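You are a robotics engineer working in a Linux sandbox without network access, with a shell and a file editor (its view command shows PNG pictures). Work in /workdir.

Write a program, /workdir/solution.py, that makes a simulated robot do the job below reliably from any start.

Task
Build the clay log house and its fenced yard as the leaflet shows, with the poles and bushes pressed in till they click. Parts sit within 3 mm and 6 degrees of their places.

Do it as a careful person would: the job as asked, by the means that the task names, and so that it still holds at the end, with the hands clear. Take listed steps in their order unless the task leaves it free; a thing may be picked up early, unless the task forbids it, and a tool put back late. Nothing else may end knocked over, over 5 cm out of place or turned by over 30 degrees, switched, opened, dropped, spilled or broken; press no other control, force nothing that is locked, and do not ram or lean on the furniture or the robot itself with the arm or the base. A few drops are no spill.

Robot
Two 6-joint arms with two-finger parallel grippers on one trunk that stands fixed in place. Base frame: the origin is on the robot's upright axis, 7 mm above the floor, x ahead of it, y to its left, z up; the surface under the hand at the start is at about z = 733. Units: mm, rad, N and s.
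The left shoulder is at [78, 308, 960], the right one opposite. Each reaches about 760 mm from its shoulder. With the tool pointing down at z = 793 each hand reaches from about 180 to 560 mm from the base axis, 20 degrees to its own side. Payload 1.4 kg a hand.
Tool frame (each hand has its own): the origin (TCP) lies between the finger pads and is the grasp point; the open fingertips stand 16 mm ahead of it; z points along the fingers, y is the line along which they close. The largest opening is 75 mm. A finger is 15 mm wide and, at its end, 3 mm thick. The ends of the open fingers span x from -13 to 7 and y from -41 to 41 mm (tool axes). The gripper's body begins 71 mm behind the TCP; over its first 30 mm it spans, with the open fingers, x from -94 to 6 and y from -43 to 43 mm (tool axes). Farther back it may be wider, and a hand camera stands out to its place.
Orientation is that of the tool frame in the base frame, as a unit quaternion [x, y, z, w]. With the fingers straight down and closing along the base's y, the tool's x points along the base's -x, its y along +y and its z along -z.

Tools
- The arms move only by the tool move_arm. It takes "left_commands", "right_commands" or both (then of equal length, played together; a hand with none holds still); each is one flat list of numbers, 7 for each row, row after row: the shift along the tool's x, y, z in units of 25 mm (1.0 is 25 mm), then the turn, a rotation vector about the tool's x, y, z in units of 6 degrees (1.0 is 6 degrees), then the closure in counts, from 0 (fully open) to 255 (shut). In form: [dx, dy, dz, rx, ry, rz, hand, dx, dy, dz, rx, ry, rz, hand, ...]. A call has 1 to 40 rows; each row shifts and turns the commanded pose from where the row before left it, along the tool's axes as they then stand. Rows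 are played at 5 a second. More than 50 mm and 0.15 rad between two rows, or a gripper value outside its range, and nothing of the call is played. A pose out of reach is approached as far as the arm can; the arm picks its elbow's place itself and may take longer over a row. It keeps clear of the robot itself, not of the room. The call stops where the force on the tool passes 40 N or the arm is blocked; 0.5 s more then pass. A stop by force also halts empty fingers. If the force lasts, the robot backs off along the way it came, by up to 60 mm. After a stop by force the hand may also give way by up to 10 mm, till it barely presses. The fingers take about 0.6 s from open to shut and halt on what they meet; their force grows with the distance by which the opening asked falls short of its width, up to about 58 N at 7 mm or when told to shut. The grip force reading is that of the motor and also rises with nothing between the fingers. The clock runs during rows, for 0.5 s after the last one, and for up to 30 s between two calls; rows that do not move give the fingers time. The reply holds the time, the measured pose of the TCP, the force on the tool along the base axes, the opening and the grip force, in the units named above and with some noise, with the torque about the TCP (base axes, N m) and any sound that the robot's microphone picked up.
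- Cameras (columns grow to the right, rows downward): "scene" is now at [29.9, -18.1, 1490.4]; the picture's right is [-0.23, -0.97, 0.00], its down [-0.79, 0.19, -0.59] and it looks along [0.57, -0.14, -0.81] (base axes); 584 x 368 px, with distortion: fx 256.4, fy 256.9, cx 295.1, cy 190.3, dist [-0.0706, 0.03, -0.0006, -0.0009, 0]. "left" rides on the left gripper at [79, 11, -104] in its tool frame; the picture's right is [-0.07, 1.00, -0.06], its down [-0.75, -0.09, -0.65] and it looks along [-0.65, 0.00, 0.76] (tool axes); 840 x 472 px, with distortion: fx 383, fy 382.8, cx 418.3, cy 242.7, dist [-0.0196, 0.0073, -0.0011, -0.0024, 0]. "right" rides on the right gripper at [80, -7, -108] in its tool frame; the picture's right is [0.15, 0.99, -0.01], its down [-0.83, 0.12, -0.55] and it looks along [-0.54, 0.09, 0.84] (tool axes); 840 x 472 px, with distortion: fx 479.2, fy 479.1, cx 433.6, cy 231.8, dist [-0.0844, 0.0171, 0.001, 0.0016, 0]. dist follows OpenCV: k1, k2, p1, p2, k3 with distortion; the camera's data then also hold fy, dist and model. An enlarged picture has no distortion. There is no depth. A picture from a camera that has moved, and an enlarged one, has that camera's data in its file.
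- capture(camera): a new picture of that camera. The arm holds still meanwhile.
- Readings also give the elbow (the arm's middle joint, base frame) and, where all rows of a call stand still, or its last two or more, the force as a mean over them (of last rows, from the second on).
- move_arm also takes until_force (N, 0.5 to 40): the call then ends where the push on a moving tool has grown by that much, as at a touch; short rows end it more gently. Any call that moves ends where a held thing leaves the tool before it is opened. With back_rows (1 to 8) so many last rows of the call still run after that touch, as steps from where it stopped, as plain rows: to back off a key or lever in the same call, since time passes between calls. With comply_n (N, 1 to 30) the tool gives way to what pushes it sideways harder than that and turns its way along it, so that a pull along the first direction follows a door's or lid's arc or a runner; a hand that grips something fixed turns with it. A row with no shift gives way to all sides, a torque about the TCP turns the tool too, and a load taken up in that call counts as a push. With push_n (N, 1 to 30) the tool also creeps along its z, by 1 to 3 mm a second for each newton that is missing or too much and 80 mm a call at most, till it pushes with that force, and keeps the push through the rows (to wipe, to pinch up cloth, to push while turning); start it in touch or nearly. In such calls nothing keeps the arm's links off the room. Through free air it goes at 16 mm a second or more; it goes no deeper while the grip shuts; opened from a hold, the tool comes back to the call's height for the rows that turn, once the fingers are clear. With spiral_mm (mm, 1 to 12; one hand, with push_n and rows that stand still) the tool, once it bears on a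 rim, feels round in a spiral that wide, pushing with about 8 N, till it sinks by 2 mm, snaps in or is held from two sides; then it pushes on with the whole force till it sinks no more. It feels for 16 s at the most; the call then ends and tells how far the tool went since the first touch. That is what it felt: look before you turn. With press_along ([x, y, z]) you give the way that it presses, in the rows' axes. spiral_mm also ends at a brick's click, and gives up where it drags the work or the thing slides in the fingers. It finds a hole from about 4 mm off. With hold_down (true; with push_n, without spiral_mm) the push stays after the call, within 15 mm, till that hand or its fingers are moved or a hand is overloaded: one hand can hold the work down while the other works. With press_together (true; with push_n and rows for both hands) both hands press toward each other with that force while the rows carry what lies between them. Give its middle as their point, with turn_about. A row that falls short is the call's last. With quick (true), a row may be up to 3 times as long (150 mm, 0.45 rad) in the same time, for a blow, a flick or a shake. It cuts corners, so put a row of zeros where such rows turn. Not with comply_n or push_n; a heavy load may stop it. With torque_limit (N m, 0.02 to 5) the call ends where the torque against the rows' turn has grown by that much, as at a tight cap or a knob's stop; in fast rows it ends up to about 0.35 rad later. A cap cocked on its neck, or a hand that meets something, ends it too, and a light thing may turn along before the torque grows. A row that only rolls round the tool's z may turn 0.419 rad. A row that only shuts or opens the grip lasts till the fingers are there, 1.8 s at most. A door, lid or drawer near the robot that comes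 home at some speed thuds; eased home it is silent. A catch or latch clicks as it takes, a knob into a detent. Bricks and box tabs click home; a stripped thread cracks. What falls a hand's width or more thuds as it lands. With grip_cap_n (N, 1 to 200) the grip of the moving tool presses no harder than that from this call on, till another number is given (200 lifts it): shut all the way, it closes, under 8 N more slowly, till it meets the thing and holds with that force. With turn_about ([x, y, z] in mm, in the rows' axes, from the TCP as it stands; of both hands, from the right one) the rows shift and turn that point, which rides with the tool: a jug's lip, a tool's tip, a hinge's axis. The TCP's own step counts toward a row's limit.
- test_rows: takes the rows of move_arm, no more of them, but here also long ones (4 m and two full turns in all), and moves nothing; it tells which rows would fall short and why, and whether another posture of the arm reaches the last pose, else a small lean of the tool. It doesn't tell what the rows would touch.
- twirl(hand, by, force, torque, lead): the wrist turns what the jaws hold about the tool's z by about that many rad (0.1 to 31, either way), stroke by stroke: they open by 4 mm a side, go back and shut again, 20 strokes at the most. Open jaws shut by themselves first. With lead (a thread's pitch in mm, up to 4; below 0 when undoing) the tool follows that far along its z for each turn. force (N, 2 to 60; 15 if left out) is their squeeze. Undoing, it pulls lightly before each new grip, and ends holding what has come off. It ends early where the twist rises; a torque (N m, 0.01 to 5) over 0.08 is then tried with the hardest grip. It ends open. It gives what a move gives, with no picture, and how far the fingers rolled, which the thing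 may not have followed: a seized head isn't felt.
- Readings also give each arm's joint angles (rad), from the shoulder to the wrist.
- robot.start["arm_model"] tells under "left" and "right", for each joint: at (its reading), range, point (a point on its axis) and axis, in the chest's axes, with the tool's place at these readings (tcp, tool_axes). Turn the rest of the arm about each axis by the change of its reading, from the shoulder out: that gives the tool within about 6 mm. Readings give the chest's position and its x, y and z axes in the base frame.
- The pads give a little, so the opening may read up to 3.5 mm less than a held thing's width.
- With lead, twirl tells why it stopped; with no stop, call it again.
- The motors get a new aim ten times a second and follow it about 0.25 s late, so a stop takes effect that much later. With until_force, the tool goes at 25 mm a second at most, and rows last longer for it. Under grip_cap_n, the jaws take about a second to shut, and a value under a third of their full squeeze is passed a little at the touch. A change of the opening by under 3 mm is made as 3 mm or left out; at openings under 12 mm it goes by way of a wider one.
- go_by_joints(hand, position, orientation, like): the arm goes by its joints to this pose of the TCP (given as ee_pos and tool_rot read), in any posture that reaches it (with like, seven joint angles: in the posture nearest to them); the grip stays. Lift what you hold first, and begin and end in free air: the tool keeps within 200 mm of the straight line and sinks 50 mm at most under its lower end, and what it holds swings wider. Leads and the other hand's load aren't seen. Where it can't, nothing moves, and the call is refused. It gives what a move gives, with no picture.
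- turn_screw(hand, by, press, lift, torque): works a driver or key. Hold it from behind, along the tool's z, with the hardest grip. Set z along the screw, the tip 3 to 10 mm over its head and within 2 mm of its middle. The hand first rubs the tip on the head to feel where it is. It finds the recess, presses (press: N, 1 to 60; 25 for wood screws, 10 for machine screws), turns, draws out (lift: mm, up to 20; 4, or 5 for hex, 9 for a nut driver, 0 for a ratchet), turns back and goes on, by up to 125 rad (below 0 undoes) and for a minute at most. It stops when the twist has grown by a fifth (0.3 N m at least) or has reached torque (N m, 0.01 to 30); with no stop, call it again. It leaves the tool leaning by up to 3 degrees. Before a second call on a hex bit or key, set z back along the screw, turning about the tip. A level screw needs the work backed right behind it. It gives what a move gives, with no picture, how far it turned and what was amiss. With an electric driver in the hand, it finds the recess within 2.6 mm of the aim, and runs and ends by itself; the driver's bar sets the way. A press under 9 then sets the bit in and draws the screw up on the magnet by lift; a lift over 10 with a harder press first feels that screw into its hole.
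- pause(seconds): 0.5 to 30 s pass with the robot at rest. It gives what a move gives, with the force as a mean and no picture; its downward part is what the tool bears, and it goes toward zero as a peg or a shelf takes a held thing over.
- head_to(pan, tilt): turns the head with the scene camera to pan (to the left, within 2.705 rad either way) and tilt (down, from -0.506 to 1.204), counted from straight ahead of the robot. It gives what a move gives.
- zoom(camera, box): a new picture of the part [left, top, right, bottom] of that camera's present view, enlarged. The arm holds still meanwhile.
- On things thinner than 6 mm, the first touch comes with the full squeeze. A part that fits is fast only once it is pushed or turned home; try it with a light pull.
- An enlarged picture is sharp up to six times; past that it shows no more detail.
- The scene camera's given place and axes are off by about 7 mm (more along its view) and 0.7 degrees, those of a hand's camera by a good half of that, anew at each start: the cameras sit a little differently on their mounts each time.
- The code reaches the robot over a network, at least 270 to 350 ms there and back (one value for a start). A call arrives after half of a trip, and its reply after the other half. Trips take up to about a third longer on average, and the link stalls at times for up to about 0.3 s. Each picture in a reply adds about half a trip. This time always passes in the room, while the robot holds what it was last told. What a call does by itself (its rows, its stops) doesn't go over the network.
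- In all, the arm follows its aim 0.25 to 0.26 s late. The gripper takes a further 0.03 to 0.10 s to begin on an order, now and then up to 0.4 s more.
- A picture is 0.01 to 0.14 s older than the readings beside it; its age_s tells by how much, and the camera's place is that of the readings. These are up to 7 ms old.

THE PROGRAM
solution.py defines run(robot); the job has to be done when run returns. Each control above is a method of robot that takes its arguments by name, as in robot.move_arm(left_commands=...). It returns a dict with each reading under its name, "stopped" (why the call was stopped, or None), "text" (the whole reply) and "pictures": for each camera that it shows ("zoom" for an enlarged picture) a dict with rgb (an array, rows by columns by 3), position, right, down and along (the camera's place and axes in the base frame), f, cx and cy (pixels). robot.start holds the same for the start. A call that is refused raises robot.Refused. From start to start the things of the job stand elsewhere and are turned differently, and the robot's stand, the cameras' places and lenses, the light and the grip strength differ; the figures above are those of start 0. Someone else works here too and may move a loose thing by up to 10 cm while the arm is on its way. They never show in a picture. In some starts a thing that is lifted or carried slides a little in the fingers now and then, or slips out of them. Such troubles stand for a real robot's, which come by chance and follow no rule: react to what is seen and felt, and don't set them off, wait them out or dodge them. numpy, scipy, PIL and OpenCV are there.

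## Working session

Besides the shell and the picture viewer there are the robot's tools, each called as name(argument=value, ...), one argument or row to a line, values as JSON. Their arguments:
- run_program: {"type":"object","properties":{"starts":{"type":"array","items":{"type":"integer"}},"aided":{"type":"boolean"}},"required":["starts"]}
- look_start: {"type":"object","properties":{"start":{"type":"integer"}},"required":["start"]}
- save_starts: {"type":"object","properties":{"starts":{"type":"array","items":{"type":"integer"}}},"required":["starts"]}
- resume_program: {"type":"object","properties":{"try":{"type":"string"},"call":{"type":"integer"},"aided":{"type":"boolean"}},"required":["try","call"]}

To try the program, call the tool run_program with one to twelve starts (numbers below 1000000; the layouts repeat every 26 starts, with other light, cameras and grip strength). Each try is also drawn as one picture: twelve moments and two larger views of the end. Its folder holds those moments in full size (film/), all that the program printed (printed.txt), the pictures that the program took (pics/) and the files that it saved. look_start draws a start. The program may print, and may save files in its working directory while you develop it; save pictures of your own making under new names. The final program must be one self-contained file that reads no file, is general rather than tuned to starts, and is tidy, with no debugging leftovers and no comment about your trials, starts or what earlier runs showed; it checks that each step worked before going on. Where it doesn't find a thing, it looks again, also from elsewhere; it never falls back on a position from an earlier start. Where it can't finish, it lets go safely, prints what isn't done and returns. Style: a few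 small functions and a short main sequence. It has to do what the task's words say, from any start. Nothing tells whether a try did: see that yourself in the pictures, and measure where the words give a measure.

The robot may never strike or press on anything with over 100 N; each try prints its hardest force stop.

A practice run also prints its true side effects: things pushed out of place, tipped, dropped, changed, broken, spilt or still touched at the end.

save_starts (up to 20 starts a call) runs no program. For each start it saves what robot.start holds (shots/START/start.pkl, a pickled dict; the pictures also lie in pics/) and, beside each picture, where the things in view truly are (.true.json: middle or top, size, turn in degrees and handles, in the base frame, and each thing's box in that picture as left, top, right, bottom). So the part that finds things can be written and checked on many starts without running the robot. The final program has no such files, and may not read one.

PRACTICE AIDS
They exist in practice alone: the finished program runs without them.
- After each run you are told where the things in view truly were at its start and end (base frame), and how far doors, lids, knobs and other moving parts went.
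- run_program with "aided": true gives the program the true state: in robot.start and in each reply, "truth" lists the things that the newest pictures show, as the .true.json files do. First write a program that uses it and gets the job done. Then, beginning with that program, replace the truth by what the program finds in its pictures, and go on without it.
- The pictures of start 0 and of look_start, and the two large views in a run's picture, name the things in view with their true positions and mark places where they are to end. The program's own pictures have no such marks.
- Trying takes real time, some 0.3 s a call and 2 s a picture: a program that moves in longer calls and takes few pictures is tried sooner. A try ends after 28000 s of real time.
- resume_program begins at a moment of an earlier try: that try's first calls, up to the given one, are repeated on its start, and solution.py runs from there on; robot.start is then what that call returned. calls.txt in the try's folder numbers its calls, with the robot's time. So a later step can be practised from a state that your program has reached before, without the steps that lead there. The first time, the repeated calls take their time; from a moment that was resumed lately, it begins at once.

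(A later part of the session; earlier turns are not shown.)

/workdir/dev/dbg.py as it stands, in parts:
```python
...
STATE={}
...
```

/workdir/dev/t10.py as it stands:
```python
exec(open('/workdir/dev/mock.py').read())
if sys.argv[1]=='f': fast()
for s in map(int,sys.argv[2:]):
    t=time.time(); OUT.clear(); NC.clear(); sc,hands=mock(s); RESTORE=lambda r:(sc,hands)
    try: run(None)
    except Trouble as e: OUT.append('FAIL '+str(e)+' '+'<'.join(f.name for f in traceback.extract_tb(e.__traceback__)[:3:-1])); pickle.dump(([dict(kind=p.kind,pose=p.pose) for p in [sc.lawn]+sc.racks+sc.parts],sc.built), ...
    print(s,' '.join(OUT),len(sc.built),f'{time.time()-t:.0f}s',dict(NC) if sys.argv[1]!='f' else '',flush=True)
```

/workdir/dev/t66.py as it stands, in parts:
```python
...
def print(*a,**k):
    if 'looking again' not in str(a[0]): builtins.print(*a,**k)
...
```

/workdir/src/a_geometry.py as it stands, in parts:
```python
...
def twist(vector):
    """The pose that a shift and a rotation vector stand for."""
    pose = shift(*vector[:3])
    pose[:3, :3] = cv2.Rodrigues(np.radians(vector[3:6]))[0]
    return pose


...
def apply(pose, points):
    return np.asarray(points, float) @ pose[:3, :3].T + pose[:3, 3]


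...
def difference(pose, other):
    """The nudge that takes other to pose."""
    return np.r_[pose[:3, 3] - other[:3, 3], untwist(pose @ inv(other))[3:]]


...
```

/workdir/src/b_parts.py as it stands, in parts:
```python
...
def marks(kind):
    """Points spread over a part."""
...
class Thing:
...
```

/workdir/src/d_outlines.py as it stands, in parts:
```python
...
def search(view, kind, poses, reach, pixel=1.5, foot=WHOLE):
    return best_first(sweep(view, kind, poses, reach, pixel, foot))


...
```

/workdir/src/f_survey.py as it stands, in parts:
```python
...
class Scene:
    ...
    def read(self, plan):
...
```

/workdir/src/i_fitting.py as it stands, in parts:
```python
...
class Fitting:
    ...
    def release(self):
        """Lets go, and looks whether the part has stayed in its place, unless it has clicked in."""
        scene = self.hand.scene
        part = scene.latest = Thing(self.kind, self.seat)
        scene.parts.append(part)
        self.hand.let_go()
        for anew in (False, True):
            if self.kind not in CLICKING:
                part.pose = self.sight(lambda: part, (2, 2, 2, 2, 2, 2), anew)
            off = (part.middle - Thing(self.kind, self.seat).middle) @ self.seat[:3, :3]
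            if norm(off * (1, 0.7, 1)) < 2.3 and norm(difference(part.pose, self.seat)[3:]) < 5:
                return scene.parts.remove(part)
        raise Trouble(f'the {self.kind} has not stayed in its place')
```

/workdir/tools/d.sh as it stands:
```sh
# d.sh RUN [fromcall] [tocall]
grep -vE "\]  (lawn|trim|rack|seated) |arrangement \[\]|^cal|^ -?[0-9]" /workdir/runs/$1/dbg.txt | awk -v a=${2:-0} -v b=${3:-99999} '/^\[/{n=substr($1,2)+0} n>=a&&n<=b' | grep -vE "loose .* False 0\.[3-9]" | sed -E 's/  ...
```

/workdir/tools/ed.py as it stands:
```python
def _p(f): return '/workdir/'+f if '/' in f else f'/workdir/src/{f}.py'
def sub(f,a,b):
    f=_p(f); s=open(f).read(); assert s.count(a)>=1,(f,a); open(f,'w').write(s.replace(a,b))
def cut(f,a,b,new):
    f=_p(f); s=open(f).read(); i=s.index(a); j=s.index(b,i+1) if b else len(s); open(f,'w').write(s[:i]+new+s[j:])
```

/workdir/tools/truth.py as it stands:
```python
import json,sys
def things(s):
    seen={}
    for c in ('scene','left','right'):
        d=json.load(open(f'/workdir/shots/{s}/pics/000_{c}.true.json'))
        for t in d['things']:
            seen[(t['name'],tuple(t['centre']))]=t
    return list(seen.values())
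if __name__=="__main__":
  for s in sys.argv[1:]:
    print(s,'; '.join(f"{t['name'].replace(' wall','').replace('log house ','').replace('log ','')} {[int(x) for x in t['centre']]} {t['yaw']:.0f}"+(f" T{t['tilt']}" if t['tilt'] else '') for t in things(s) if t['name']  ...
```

```bash
cd /workdir && python3 - <<'E'
import glob,re,numpy as np,collections
exec(open('dev/env.py').read())
np.set_printoptions(precision=1,suppress=True,linewidth=200)
for f in sorted(glob.glob('runs/05[0-7]*/dbg.txt')):
    L=open(f).read().split('\n')
    for i,l in enumerate(L):
        m=re.search(r'SEAT (roof half) (true|$)',l)
        if m:
            locs=[]
            for x in L[i::-1]:
                if 'pushed' in x: break
                if 'located' in x: locs.append(x)
            g=lambda x:np.array(re.findall(r'\] .*?\[(.*?)\]',x)[0].split(),float)
            c=marks(m[1]).mean(0); o=[(re.search(r'#(\d+)',x)[1],re.search(r'half ([\d.]+)',x)[1],apply(twist(g(x)),c)-c,g(x)[3:]) for x in locs[::-1]]
            if max(norm(a[2]) for a in o)>1.7: print(f.split('/')[1],*[f'#{a} {b} {c} {d} |' for a,b,c,d in o])
E
```

```text
050_start79 #91 0.43 [-1.1 -1.6  0. ] [ 0.1 -0.1  0.3] | #92 0.43 [-0.9 -2.  -0.1] [-0.1 -0.4  0.8] |
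050_start81 #113 0.43 [ 0.4 -1.7  0.1] [-0.8 -0.2  0.3] | #114 0.43 [ 0.3 -1.   0.6] [-1.   0.1  0.2] |
050_start89 #84 0.44 [-1.5 -2.1  0.4] [-0.7 -0.1 -0. ] | #85 0.44 [-1.2 -2.7  0.1] [-0.6 -0.8  0.6] |
051_start107 #73 0.46 [-1.4 -1.2  1.1] [ 1.1  0.5 -0.3] |
051_start115 #73 0.43 [ 0.1 -1.4  0.3] [-1.  -0.2  0.7] | #74 0.43 [-0.2 -1.7  0. ] [-1.  -0.3  0.7] |
051_start21 #77 0.47 [ 0.6 -1.8  0.4] [-0.5  0.2  0.2] |
051_start24 #68 0.44 [-0.7 -2.   0.4] [-0.9 -0.9  0.8] | #69 0.45 [-0.2 -1.4  0.4] [-1.1 -0.8  1. ] |
051_start25 #67 0.49 [-0.8  1.5 -0.1] [-1.4 -0.2  0.1] |
056_start22 #60 0.43 [-1.8 -1.1  0.4] [0.6 0.5 0.6] | #61 0.4 [-2.  -1.   0.5] [0.5 0.7 0.4] |
057_start133 #71 0.45 [-1.1 -1.4  0.2] [ 0.9 -0.2  0.6] |
057_start141 #71 0.44 [-0.6 -2.4  0.2] [-1.9  0.   0.6] | #72 0.44 [-0.5 -1.6  0.2] [-0.8 -0.2  0.7] |
057_start149 #68 0.42 [-1.3 -1.3  0. ] [-0.4 -0.5  0.7] | #69 0.41 [-1.5 -1.9 -0.3] [-0.8  0.3  0.2] |
057_start46 #64 0.43 [-0.9  1.5  0.8] [ 1.2 -0.5  0. ] | #65 0.43 [-1.   1.1 -0.1] [-0.6 -1.   0.2] |
057_start48 #88 0.48 [-1.9 -0.8  0.3] [0.6 0.5 1.1] |
057_start49 #62 0.48 [-0.7 -2.1 -0.8] [ 1.2 -1.3  0.5] |
057_start49 #67 0.46 [-0.5  2.4  0.1] [-0.2 -0.3 -0.1] |
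```

```bash
cd /workdir && python3 - <<'E'
exec(open('tools/ed.py').read())
sub('i_fitting',"""            if norm(off * (1, 0.7, 1)) < 2.3 and norm(difference(part.pose, self.seat)[3:]) < 5:
""","""            if off < (2.6 if self.kind == 'roof half' else 2.2) and norm(difference(part.pose, self.seat)[3:]) < 5:
""")
sub('i_fitting',"off = (part.middle - Thing(self.kind, self.seat).middle) @ self.seat[:3, :3]","off = norm(part.middle - Thing(self.kind, self.seat).middle)")
E
./mk.sh 057_start47 881; cat mk.sh
```

```text
#!/bin/bash
# mk.sh [run call]
cd /workdir; cat src/*.py ${MAIN:-} dev/dbg.py > solution.py
if [ -n "$1" ]; then echo "RESUME=('$1',$2)" >> solution.py; else echo "RESUME=None" >> solution.py; fi
python3 -c "compile(open('solution.py').read(),'s','exec')"
```

resume_program(
  try="057_start47",
  call=881,
)

```text
start 47: the program ran to its end; ended at 1532 s after 119 calls; force stops 0; side effects: none; picture: runs/058_start47/film.png
truly, at the start (base frame, mm): log house lawn middle [558.0, 90.0, 771.0], turned -76.0 degrees; lower side wall middle [376.0, 464.0, 755.0], turned 104.0 degrees; lower side wall middle [409.0, 332.0, 755.0], turned 104.0 degrees; doorway wall middle [465.0, 346.0, 755.0], turned -76.0 degrees; plain end wall middle [432.0, 478.0, 755.0], turned -76.0 degrees; window wall middle [489.0, 492.0, 750.0], turned 104.0 degrees; window wall middle [521.0, 360.0, 750.0], turned 104.0 degrees; log gable middle [545.0, 506.0, 768.0], turned 104.0 degrees; log gable middle [578.0, 374.0, 768.0], turned 104.0 degrees; plank door middle [583.0, -306.0, 754.0], turned 108.0 degrees; ridge beam middle [410.0, -92.0, 747.0], turned 123.0 degrees; roof half middle [590.0, -117.0, 776.0], turned 106.0 degrees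; roof half middle [676.0, -274.0, 769.0], turned 138.0 degrees; long fence middle [522.0, -123.0, 757.0], turned 108.0 degrees; long fence middle [555.0, -222.0, 757.0], turned 108.0 degrees; short fence middle [465.0, -124.0, 757.0], turned 108.0 degrees
truly, at the end (base frame, mm): log house lawn middle [366.0, -4.0, 771.0], turned -72.0 degrees; lower side wall middle [415.0, -32.0, 767.0], turned 18.0 degrees; lower side wall middle [388.0, 48.0, 767.0], turned 18.0 degrees; doorway wall middle [371.0, -3.0, 767.0], turned -72.0 degrees; plain end wall middle [433.0, 18.0, 767.0], turned -71.0 degrees; window wall middle [388.0, 48.0, 799.0], turned 18.0 degrees; window wall middle [415.0, -33.0, 799.0], turned -162.0 degrees; log gable middle [433.0, 17.0, 817.0], turned -72.0 degrees; log gable middle [371.0, -3.0, 817.0], turned -72.0 degrees; plank door middle [370.0, -3.0, 759.0], turned -72.0 degrees; ridge beam middle [403.0, 7.0, 847.0], turned 18.0 degrees; roof half middle [377.0, -1.0, 838.0], turned -72.0 degrees; roof half middle [426.0, 15.0, 838.0], turned 108.0 degrees; long fence middle [380.0, -86.0, 762.0], turned -162.0 degrees; long fence middle [329.0, 70.0, 762.0], turned 18.0 degrees; short fence middle [298.0, -72.0, 762.0], turned -72.0 degrees
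the roof half is not where it was; looking again
the roof half has slid too far in the fingers; looking again
real s 267 cpu 69
```

```bash
cd /workdir && W=150 bash tools/d.sh 058_start47 | head -40; cat > /tmp/one.py <<'E'
_pp=place_part
def place_part(scene,hands,kind,place):
    if STATE.get('done',0)>=1: raise SystemError('enough')
    _pp(scene,hands,kind,place); STATE['done']=STATE.get('done',0)+1
E
MAIN=/tmp/one.py ./mk.sh 057_start48 475; ls runs/057_start48/ck47*
```

```text
ckpt 881
ckpt 881
[881] ===== roof half
[886] located #1 roof half 0.23 [8.6 -10.4 2.8 2.4 4 -1.6] 0.13 0.26 0.17 0.18 
[886] located #2 roof half 0.14 [-13 11.2 3.6 -1.2 1.1 2 ] 0.12 0.16 0.14 0.13 
[886] TROUBLE Lost('the roof half is not where it was') examine < fetch < place_part | 
ckpt 886
[891] sought #3 roof half 0.33 [676 -271.4 744.4 7.6 -7.4 55.3] 
[906] surveyed; missing [] wall [628 3.7]
[910] located #4 roof half 0.31 [-4.7 -1.1 -2.2 0.5 2.7 -2.3] 0.27 0.31 0.09 0.20 
[910] located #5 roof half 0.11 [-0.6 -1.3 0.7 -0.3 0.2 -0.4] 0.11 0.11 0.11 0.09 
[915] gripped [-1.1 -1.5 -1.2 0.1 0.5 -0.3] 11.1
[916] fetched roof half right 9.15
[926] located #6 roof half 0.36 [-4.7 -1.7 -5.9 0.3 7.7 0.6] 0.40 0.40 0.40 0.41 
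[927] located #7 roof half 0.34 [-4.9 -1.8 -5.9 0.3 8 0.5] 0.39 0.38 0.39 0.38 0.39 
[927] TROUBLE Trouble('the roof half has slid too far in the fingers') measure < insert < _dropping < place_part | 
ckpt 927
[945] surveyed; missing [] wall [628 3.7]
[945] ===== pass right [430 0 970 31.7 18.3 58.1]
[951] located #8 roof half 0.45 [0.8 -2.5 7 -1.8 0.1 -1.9] 0.24 0.44 0.43 0.47 
[954] gripped [-1.1 -1.3 -0.9 0.1 -0.1 -0 ] 7.7
[959] ===== pass left [340 -130 970 34.2 9.2 29.1]
[964] located #9 roof half 0.47 [-2.4 1.3 -8.3 1.5 0.9 0 ] 0.20 0.50 0.43 0.50 
[967] gripped [0.6 0.9 1.8 0.4 -0 0.1] 11.2
[972] fetched roof half right 0.77
[979] located #10 roof half 0.41 [-3.5 0.7 0.6 0.3 2.6 -0.6] 0.40 0.42 0.40 0.40 
[981] located #11 roof half 0.4 [-2.4 0.8 0.5 0.3 1.5 0.3] 0.39 0.40 0.41 0.41 0.41 
[985] landed [-3.2 -1.1 -1.1 -0.2 0.8 0 ] [-0.1, 1.1, 0.6]
[986] probed [1.9 1.8 3.1 0.2 -0.5 0.2] [2.3, 2.5, 9.7]
[989] landed [-1.1 -0.8 -1.9 -0.3 0.6 -0.1] [-0.6, -0.2, 0.4]
[990] probed [-2.4 1 -1.4 0.3 0.3 0 ] [-1.3, -1.0, 7.3]
[991] pushed 5 [-2.1 0.4 -0.6 -0 0.2 0.1] [-3.4, -3.2, 4.2] []
[1000] located #12 roof half 0.46 [-0.3 -1.5 -0.1 -0.2 -0.1 0.9] 0.47 0.45 0.46 0.46 
[1000] SEAT roof half 
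ckpt 1000
[1000] ===== back []
runs/057_start48/ck475.pkl
```

resume_program(
  try="057_start48",
  call=475,
)

```text
start 48: the program crashed; ended at 840 s after 72 calls; force stops 0; side effects: none; picture: runs/059_start48/film.png
truly, at the start (base frame, mm): log house lawn middle [479.0, -147.0, 783.0], turned -103.0 degrees; lower side wall middle [441.0, 223.0, 767.0], turned 74.0 degrees; lower side wall middle [403.0, 92.0, 767.0], turned 74.0 degrees; doorway wall middle [692.0, 171.0, 762.0], turned -96.0 degrees; plain end wall middle [458.0, 76.0, 767.0], turned 74.0 degrees; window wall middle [553.0, 190.0, 763.0], turned 73.0 degrees; window wall middle [514.0, 60.0, 763.0], turned 74.0 degrees; log gable middle [608.0, 174.0, 781.0], turned 74.0 degrees; log gable middle [565.0, 28.0, 781.0], turned 74.0 degrees; plank door middle [389.0, -578.0, 766.0], turned 77.0 degrees; ridge beam middle [346.0, -534.0, 761.0], turned 74.0 degrees; roof half middle [488.0, -401.0, 787.0], turned 78.0 degrees; roof half middle [496.0, -551.0, 782.0], turned -5.0 degrees; long fence middle [442.0, -392.0, 770.0], turned 74.0 degrees; long fence middle [414.0, -493.0, 770.0], turned 74.0 degrees; short fence middle [395.0, -361.0, 770.0], turned 74.0 degrees
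truly, at the end (base frame, mm): log house lawn middle [351.0, -44.0, 783.0], turned -99.0 degrees; lower side wall middle [395.0, -8.0, 780.0], turned -8.0 degrees; lower side wall middle [382.0, -91.0, 780.0], turned 170.0 degrees; doorway wall middle [356.0, -45.0, 780.0], turned 81.0 degrees; plain end wall middle [421.0, -54.0, 780.0], turned -99.0 degrees; window wall middle [505.0, 244.0, 763.0], turned 71.0 degrees; window wall middle [461.0, 115.0, 763.0], turned 71.0 degrees; log gable middle [559.0, 225.0, 781.0], turned 71.0 degrees; log gable middle [510.0, 82.0, 781.0], turned 71.0 degrees; plank door middle [356.0, -44.0, 771.0], turned -99.0 degrees; roof half middle [488.0, -229.0, 776.0], turned 179.0 degrees; long fence middle [326.0, -122.0, 775.0], turned -9.0 degrees; long fence middle [353.0, 39.0, 775.0], turned -9.0 degrees; short fence middle [260.0, -72.0, 775.0], turned -99.0 degrees; short fence middle [273.0, 12.0, 775.0], turned 80.0 degrees; corner pole middle [337.0, -351.0, 784.0], turned -94.0 degrees
no bush is in sight; looking again
real s 139 cpu 31
Traceback (most recent call last):
  File "solution.py", line 2590, in run
    try: _run(SPY)
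         ~~~~^^^^^
  File "solution.py", line 2556, in run
    if not persist(scene, hands, place_part, kind, place):
           ~~~~~~~^^^^^^^^^^^^^^^^^^^^^^^^^^^^^^^^^^^^^^^
  File "solution.py", line 2502, in persist
    action(scene, hands, *details)
    ~~~~~~^^^^^^^^^^^^^^^^^^^^^^^^
  File "solution.py", line 2564, in place_part
    if STATE.get('done',0)>=1: raise SystemError('enough')
                               ^^^^^^^^^^^^^^^^^^^^^^^^^^^
SystemError: enough
```

```bash
cd /workdir && W=130 bash tools/d.sh 059_start48 | grep -v ckpt | head -24; cat tools/final.py; cat src/a_geometry.py; sed -n 135,250p src/c_views.py
```

```text
[475] ===== bush
[475] TROUBLE Lost('no bush is in sight') next_move < <lambda> < fetch < place_part < place_part | 
[490] loose bush False 0.04 [429.9 -202.7 761.4]
[490] loose bush True 0.07 [262.3 -28.4 764.6]
[490] surveyed; missing ['bush'] wall [380 -13.9]
[501] loose bush True 0.06 [305.7 -32 764.3]
[511] loose bush True 0.3 [306.3 8 764.5]
[511] loose bush True 0.07 [323 -27.1 762.6]
[516] loose bush True 0.51 [146.8 -488.5 762.7]
[522] sought #1 bush 0.6 [135.5 -486.4 750.3 19.9 46.4 -9.5] 
[527] located #2 bush 0.6 [-1.7 -0.5 0.8 -0.2 0.5 -0 ] 0.46 0.50 
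[530] gripped [-0.3 -0.1 -0.2 0.2 0.1 -0.2] 22.2
[531] fetched bush right 2.57
[535] located #3 bush 0.6 [1.8 0.3 -0.2 -0.7 0.3 -0 ] 0.46 
[540] landed [-0.2 -0.2 -2.7 -0.1 0 0.1] [2.0, 0.2, 3.1]
[541] probed [-0.5 1.4 -0.5 0.6 0.3 0.1] [0.1, -0.3, 6.5]
[542] pushed 10 [-0.9 1 -0.7 0.4 0.3 -0 ] [1.5, 0.8, 10.2] []
[543] pushed 18 [-1.6 1.4 -2.5 0.4 0.4 -0 ] [0.0, -0.1, 14.7] ['heard: snap']
[547] SEAT bush 
[547] ===== pole
import glob,re
s=''.join(open(f).read() for f in sorted(glob.glob('/workdir/src/*.py')))
def sub(a,b):
    global s
    assert a in s,a
    s=s.replace(a,b)
s=re.sub(r"(?m)^ *(if [^\n]*: )?(DBG|LOCATED|SOUGHT|SCOUTED|SURVEYED|TROUBLE|CKPT)\(.*\n",'',s)
s=re.sub(r"(?m)^ *STATE\[.*\n",'',s)
sub('''    if RESUME: scene, hands = RESTORE(robot)
    else:
        hands = [Hand(robot, 'left'), Hand(robot, 'right')]
        scene = find_work(robot, hands)
''','''    hands = [Hand(robot, 'left'), Hand(robot, 'right')]
    scene = find_work(robot, hands)
''')
sub('''    if not scene.built:
        persist(''','    persist(')
sub('''    for kind, place in list(chain(*STEPS))[len(scene.built):]:
        if not persist''','''    for kind, place in chain(*STEPS):
        if not persist''')
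sub('range(TRIES)','range(10)')
s=re.sub(r'\n+# -------','\n\n\n# -------',s)
s=re.sub(r'\n{4,}','\n\n\n',s).rstrip()+'\n'
assert not re.search(r'\b(DBG|SOUND|SCOUTED|LOCATED|SOUGHT|SURVEYED|TROUBLE|CKPT|RESTORE|RESUME|STATE|TRIES)\b',s)
compile(s,'s','exec'); open('/workdir/solution.py','w').write(s); print(s.count('\n'),'lines')
"""Builds the clay log house and its fenced yard, in the leaflet's order.

The head camera finds the lawn and the parts. The lawn's speckles then serve as the target that calibrates both
arms and that ties each close picture to the work. One hand carries a part, the other watches it from the side.
Lengths are in mm, joint angles in rad, other angles in degrees. Poses are 4 x 4 matrices.
"""
from collections import Counter, namedtuple
from contextlib import suppress
from functools import cached_property, lru_cache
from itertools import chain, permutations, product

import cv2
import numpy as np
from numpy.linalg import inv, norm
from scipy.optimize import least_squares
from scipy.spatial.transform import Rotation


class Trouble(Exception):
    """A step did not work out."""


class Lost(Trouble):
    """Something is not where it was thought to be."""


class Stuck(Trouble):
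    """The arms have no way to do a step."""


# ---------------------------------------------------------------- poses

def shift(x=0.0, y=0.0, z=0.0):
    pose = np.eye(4)
    pose[:3, 3] = x, y, z
    return pose


def turn(axis, degrees):
    i, j = {'x': (1, 2), 'y': (2, 0), 'z': (0, 1)}[axis]
    pose, angle = np.eye(4), np.radians(degrees)
    pose[i, i] = pose[j, j] = np.cos(angle)
    pose[j, i], pose[i, j] = np.sin(angle), -np.sin(angle)
    return pose


def twist(vector):
    """The pose that a shift and a rotation vector stand for."""
    pose = shift(*vector[:3])
    pose[:3, :3] = cv2.Rodrigues(np.radians(vector[3:6]))[0]
    return pose


def untwist(pose):
    return np.r_[pose[:3, 3], np.degrees(Rotation.from_matrix(pose[:3, :3]).as_rotvec())]


def apply(pose, points):
    return np.asarray(points, float) @ pose[:3, :3].T + pose[:3, 3]


def nudged(pose, vector):
    """The pose, shifted and turned about its own origin along the outer axes."""
    return shift(*pose[:3, 3]) @ twist(vector) @ shift(*-pose[:3, 3]) @ pose


def difference(pose, other):
    """The nudge that takes other to pose."""
    return np.r_[pose[:3, 3] - other[:3, 3], untwist(pose @ inv(other))[3:]]


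def heading(vector):
    return np.degrees(np.arctan2(vector[1], vector[0]))


def upright(pose):
    return shift(*pose[:3, 3]) @ turn('z', heading(pose[:, 0]))


def unit(vectors):
    return vectors / np.maximum(norm(vectors, axis=-1, keepdims=True), 1e-9)


DOWN = turn('y', 180)

            tile, margin = repaint(look(point), plan)
            tile = np.dstack([matched(tile[..., k], wide[..., k], margin > 8) for k in range(3)])
            plan.rgb[margin > best] = tile[margin > best]
            best = np.maximum(best, margin)
    return plan


def repaint(view, plan):
    """A picture turned into the plan's, and how far each pixel lies from its border."""
    mapping = view.lens @ view.pose[:3, :3].T @ plan.pose[:3, :3] @ inv(plan.lens)
    margin = cv2.distanceTransform(np.pad(np.ones(np.subtract(view.rgb.shape[:2], 4), np.uint8), 2), cv2.DIST_C, 3)
    flags = cv2.INTER_LINEAR | cv2.WARP_INVERSE_MAP
    return [cv2.warpPerspective(image, mapping, plan.rgb.shape[1::-1], flags=flags) for image in (view.rgb, margin)]


def matched(channel, model, where):
    """A colour channel, exposed like the model's."""
    gain = np.median((model[where] + 1.0) / (channel[where] + 1.0))
    return np.clip(channel * gain, 0, 255).astype(np.uint8)


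# ---------------------------------------------------------------- the lawn

HOLES = np.array([(side * x, y, 0.0) for side in (-1, 1)
                  for x, y in ((62, -86), (24, -86), (82, -48), (42, -48), (82, 24), (82, 84))])
STONES = np.array([(1.5, -88, 0), (-1.5, -66, 0), (1.5, -44, 0), (-1.5, -22, 0)])
DOWELS = np.array([(x, y, 0.0) for x in (-42, 42) for y in (5, 71)])
GRAIN = 0.4  # mm a pixel in maps of the lawn


def speckles(rgb):
    light = np.log(rgb[..., :2].sum(2) + 20.0)
    return np.clip(blur(light, 0.8) - blur(light, 3), -0.15, 0.15)


def spot_lawn(view):
    """Roughly where the lawn's top is: the greenest square, with its stones to the front."""
    plane, half, step = shift(450, 0, 755), 400, 2
    rgb = view.flat(plane, half, step)[0] + 10.0
    green = blur(np.log(rgb[..., 1] / rgb[..., 0]) + 0.3 * np.log(rgb[..., 1] / rgb[..., 2]), 1.5)
    _, level, _, (column, row) = cv2.minMaxLoc(cv2.blur(green, (75, 75)))
    mask = (green > (level + np.median(green)) / 2).astype(np.uint8)
    labels = cv2.connectedComponents(cv2.morphologyEx(mask, cv2.MORPH_OPEN, np.ones((9, 9))))[1]
    counts = np.bincount(labels[max(row - 30, 0):row + 30, max(column - 30, 0):column + 30].ravel(), minlength=2)
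    middle, size, angle = cv2.minAreaRect(np.argwhere(labels == counts[1:].argmax() + 1)[:, ::-1])
    if not 160 < step * min(size) <= step * max(size) < 250:
        raise Trouble('the lawn is not in sight')
    poses = [plane @ shift(*np.multiply(middle, step) - half) @ turn('z', angle + k) for k in (0, 90, 180, 270)]
    spots = [((apply(inv(plane) @ pose, STONES) + half) / step).round().astype(int) for pose in poses]
    return poses[np.argmin([green[at[:, 1], at[:, 0]].mean() for at in spots])]


class Lawn(Thing):
    """The lawn's pose, and the pattern of its grass by which any picture of it is located."""

    def __init__(self, head):
        super().__init__('lawn', spot_lawn(head.whole))
        view = head.look(self.pose[:3, 3], 5.5)
        self.pose = spot_lawn(view)
        for reach in (20, 6, 3):
            self.pose = self.by_holes(view, reach)
        self.pattern = speckles(view.flat(self.pose, 100, GRAIN)[0])

    def by_holes(self, view, reach):
        rgb, mapping = view.flat(self.pose, 120, GRAIN)
        shade = np.clip(rgb[..., 1] / cv2.medianBlur(rgb[..., 1], 51).clip(1), 0.45, 0.9).astype(np.float32)
        hole = blur(np.hypot(*np.mgrid[-14:15, -14:15]) > 3.35 / GRAIN, 1)
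        scores = cv2.matchTemplate(shade, hole, cv2.TM_CCOEFF_NORMED)
        corners = ((HOLES[:, :2] + 120) / GRAIN).round().astype(int) - 14 - reach
        found = [summit(scores[j:j + 2 * reach + 1, i:i + 2 * reach + 1]) + (i + 14, j + 14) for i, j in corners]
        pose = self.agreed(view, HOLES, found, mapping, self.pose, 3, 7)
        if pose is None:
            raise Trouble("the lawn's holes are not in sight")
        return pose

    def agreed(self, view, points, found, mapping, guess, slack, quorum):
        """The pose on which most of the matches agree, or None."""
        if len(points) < quorum:
            return None
        points, found = np.array(points, float), np.array(found, float)
        good = cv2.findHomography(points[:, :2] / GRAIN, found, cv2.RANSAC, slack, maxIters=5000)[1].ravel() > 0
        if good.sum() < quorum or np.linalg.eigvalsh(np.cov(points[good, :2].T))[0] < 40:
            return None
        return view.locate(points[good], through(mapping, found[good]), guess, self.pose)

    def by_patches(self, view, guess, reach, slack):
        rgb, mapping = view.flat(guess, 100 + reach * GRAIN, GRAIN)
        seen, points, found = speckles(rgb), [], []
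        for j, i in product(range(6, 464, 19), range(18, 452, 18)):
            patch = self.pattern[j:j + 33, i:i + 33]
            scores = cv2.matchTemplate(seen[j:j + 33 + 2 * reach, i:i + 33 + 2 * reach], patch, cv2.TM_CCOEFF_NORMED)
            if patch.std() > 0.015 and 0.55 < scores[1:-1, 1:-1].max() < 0.999:
                points.append(((i + 16) * GRAIN - 100, (j + 16) * GRAIN - 100, 0))
                found.append(summit(scores) + (i + 16, j + 16))
        return self.agreed(view, points, found, mapping, guess, slack, 16)

    def by_keypoints(self, view):
        rgb, mapping = view.flat(self.pose, 260, GRAIN)
        sift = cv2.SIFT_create(8000)
        (known, marks), (seen, candidates) = [sift.detectAndCompute((128 + 800 * image).astype(np.uint8), None)
                                              for image in (self.pattern, speckles(rgb))]
        if len(seen) < 20:
            return None
        pairs = [a for a, b in cv2.BFMatcher().knnMatch(marks, candidates, 2) if a.distance < 0.8 * b.distance]
        points = [(*np.multiply(known[pair.queryIdx].pt, GRAIN) - 100, 0) for pair in pairs]
        return self.agreed(view, points, [seen[pair.trainIdx].pt for pair in pairs], mapping, self.pose, 4, 10)

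    def seen_in(self, view):
        """The lawn's pose as this picture has it, or None."""
        pose = self.by_patches(view, self.pose, 20, 2)
        if pose is None:
            pose = self.by_keypoints(view)
        for reach, slack in ((8, 2), (3, 1)):
            pose = None if pose is None else self.by_patches(view, pose, reach, slack)
        return pose
```

```bash
cd /workdir && python3 tools/final.py; wc -l solution.py; awk 'length>125' solution.py | wc -l; awk 'length>120' solution.py | wc -l; awk 'length>125{print FILENAME": "length": "$0}' src/*.py | grep -v DBG; python3 -m pyflakes solution.py 2>&1 | head; cat tools/all.sh
```

```text
2529 lines
2529 solution.py
11
43
src/g_plans.py: 128:     return [Hold(grip.cost + setbacks * lots.random(), arm, grip, part, part.pose) for arm in arms for grip in grips(part.kind)]
src/g_plans.py: 126:     return cheapest_first(hold._replace(cost=hold.cost + awkwardness(hold.arm, None, pose, hold.grip.approach, obstacles, 50))
src/g_plans.py: 131:     return cv2.intersectConvexConvex(ground, other)[0] > 150 + (before is not None and cv2.intersectConvexConvex(before, other)[0])
src/g_plans.py: 131:         found += [(cost, shift(*spot[:2], scene.support(spot)) @ rest) for cost, spot in zip(costs[rooms > 12], spots[rooms > 12])]
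src/g_plans.py: 129:     ways, arm, parts = np.array(list(product(range(-200, 41, 10), range(-120, 121, 10)))), nearer(arms, rack), scene.riders(rack)
src/g_plans.py: 127:                 if not (any(way) and overlap(swept(lawn, 15 * unit(np.array(way)), way), swept(rack, own if first else (0, 0)))
src/h_hands.py: 126:         shown = plan.rgb.any(2) & (plan.mask([spot + FACETS * (300, 300, 0)]) > plan.mask(hand_pieces(self.pose, self.width)))
src/j_boards.py: 126:     """The holds in which shut fingers come down behind a point of a thing's edge and push it this way, among other things."""
src/j_boards.py: 133:     holds = [Hold(lean / 4, hand, Grip(fingers_at(edge @ shift(-16 - lean / 5) @ turn('y', lean), yaw, pitch), 0, 0, 0), thing, None)
src/j_boards.py: 129:     others = {*scene.racks, board if ahead and norm(way) < 70 and lane_is_free(scene, scene.lawn, way) else scene.lawn} - {board}
src/j_boards.py: 129:         barred, near = (any(overlap(footprint([rack], [(0, 0), ways[rack]], margin), footprint([scene.lawn])) for rack in astray)
python3.13: No module named pyflakes
export OMP_NUM_THREADS=1 OPENBLAS_NUM_THREADS=1; cd /workdir
(python3 dev/t10.py $1 $(seq 0 12) > /tmp/s0.txt 2>&1 &  python3 dev/t10.py $1 $(seq 13 25) > /tmp/s1.txt 2>&1; wait); cat /tmp/s0.txt /tmp/s1.txt | grep -v "looking again"
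```

```bash
cd /workdir && cp -r src /tmp/src_bak13; awk 'length>120 && length<=125{print FILENAME": "$0}' src/*.py | grep -v DBG | sed 's#src/##; s#\.py##'
```

```text
b_parts:     'roof half': ((0, 0), (-90, 0), (90, 0), (0, -137), (0, 137)), 'pole': ((90, 0),), 'beam': ((0, 0),), 'bush': ((51, 0),)}
d_outlines:             found.append((redder * darker, summit(dots[row - 1:row + 2, column - 1:column + 2]) + (column - 1, row - 1)))
e_arm:     for x, y, z, roll in product((170, 250, 330, 410), (-30, 50, 130, 210, 290), (1000, 1070, 1140), (-60, -20, 20, 60)):
f_survey:     """How well a part suits the pictures near a guess, and the part as fitted; in wrong colours it keeps the share trust."""
f_survey:     """The poses, and those with nearly the same outline: a roof half turned round, a lying fence or pole end for end."""
f_survey:     return poses + [pose @ reversal for pose in poses if kind in ('short fence', 'long fence', 'pole') and pose[2, 2] < 0.7]
f_survey:     return best_first(rated([plan], kind, pose, (5, 5, 6, 4, 4, 5)) for pose in either_way(kind, distinct(found, 10)))[0]
f_survey:         return [part for part in self.parts if (abs(apply(inv(board.pose), part.middle))[:2] < HALVES[board.kind]).all()]
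g_plans:         return bool(self.gaps(np.vstack(part.pieces)).min() < 7 and (self.gaps(part.points + (0, 0, 4)) < -1).mean() < 0.3)
g_plans:     'long fence': [(spot @ UPWARD, width) for x, z, width in ((36, 11.5, 39), (12, 15.5, 24)) for spot in pair(x, 0, z)],
g_plans:     """Grips that are approached at a slant, which reaches farther: a wall that stands free tips into line as they shut."""
g_plans:     return [pose @ turn('z', yaw) for yaw in range(0, 360, 30 if kind in ROUND else 360 if kind == 'roof half' else 180)]
g_plans:     return np.array([min(arm.slack(tool), arm.slack(backed(tool, 50)), 40) if tool[2, 2] < 0.3 and tool[0, 2] > -0.5 else 0
g_plans:     """Ways to pass a part from one of the holds to an onward one, the easiest first; that one has the meeting's pose."""
g_plans:     return next((two for two in passings(holds[:12], between, obstacles) if any(passings(two[1:], onward, obstacles))), None)
g_plans:     """The easiest way to lay a part down at one of the places, or None; from there one of the onward holds has to work."""
g_plans:                         or any(own) and overlap(swept(rack, beyond - own, beyond), swept(lawn, (0, 0) if first else way))):
h_hands:                 up, over = [[shift(z=level - end[2, 3]) @ end] * int(end[2, 3] < level - 15) for end in (self.pose, goal)]
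h_hands:             stops = np.clip([self.inverse(pose) for pose in (self.pose, *detour, goal)], JOINT_LOW + 0.06, JOINT_HIGH - 0.06)
h_hands:                 routes.append((lack + bool(self.load) * max(self.forward(stop)[2, 3] for stop in stops) / 25, stops[1:]))
h_hands:         return distinct([((norm(spots - spot, axis=1) < 18).sum(), shift(*spot) @ inv(BALL_MIDDLE)) for spot in spots], 6)
h_hands:     return (score, Thing('bush', pose)) if score or len(views) == 1 else upturned_bush(views, (pose @ BALL_MIDDLE)[:3, 3])
j_boards:             rate = np.degrees(np.copysign(max(abs(lever) - handles[handle.kind], 1), lever) / (radius ** 2 + lever ** 2))
j_boards:             options += [(norm(stretch) - 2 * hold.cost - abs(askew - rate * norm(stretch)), hold, stretch) for hold in holds]
j_boards:     """Drags the lawn and the racks till the arms reach all that they have to, and checks that by a look over the table."""
j_boards:     if part in scene.parts and not any(hand.load for hand in hands) and not takings(hands, scene.things, part, any_grips):
k_main:         if other is not part and other.kind in (STANDING if hemmed_in else LYING) and norm(other.middle - part.middle) < 130:
k_main:     for hold in chain(moves(hands, scene.things, wanted, seats), *(ways_on(scene, hands, part, seats) for part in wanted)):
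k_main:     """A way to lay down what a hand holds: upright, flat, or else as it hangs; best where it can be passed on to a seat."""
k_main:     flat, hanging = min(rests, key=lambda rest: (rest @ hand.true_grip.pose)[2, 2]), grounded(kind, DOWN @ hand.load.pose)
k_main:     """Passes what is held from hand to hand till it can be set into its seat; gives that hold, or one to lay it down."""
k_main:     """Looks for the part last dealt with, then over the whole table, and from the hands too for what is still missing."""
```

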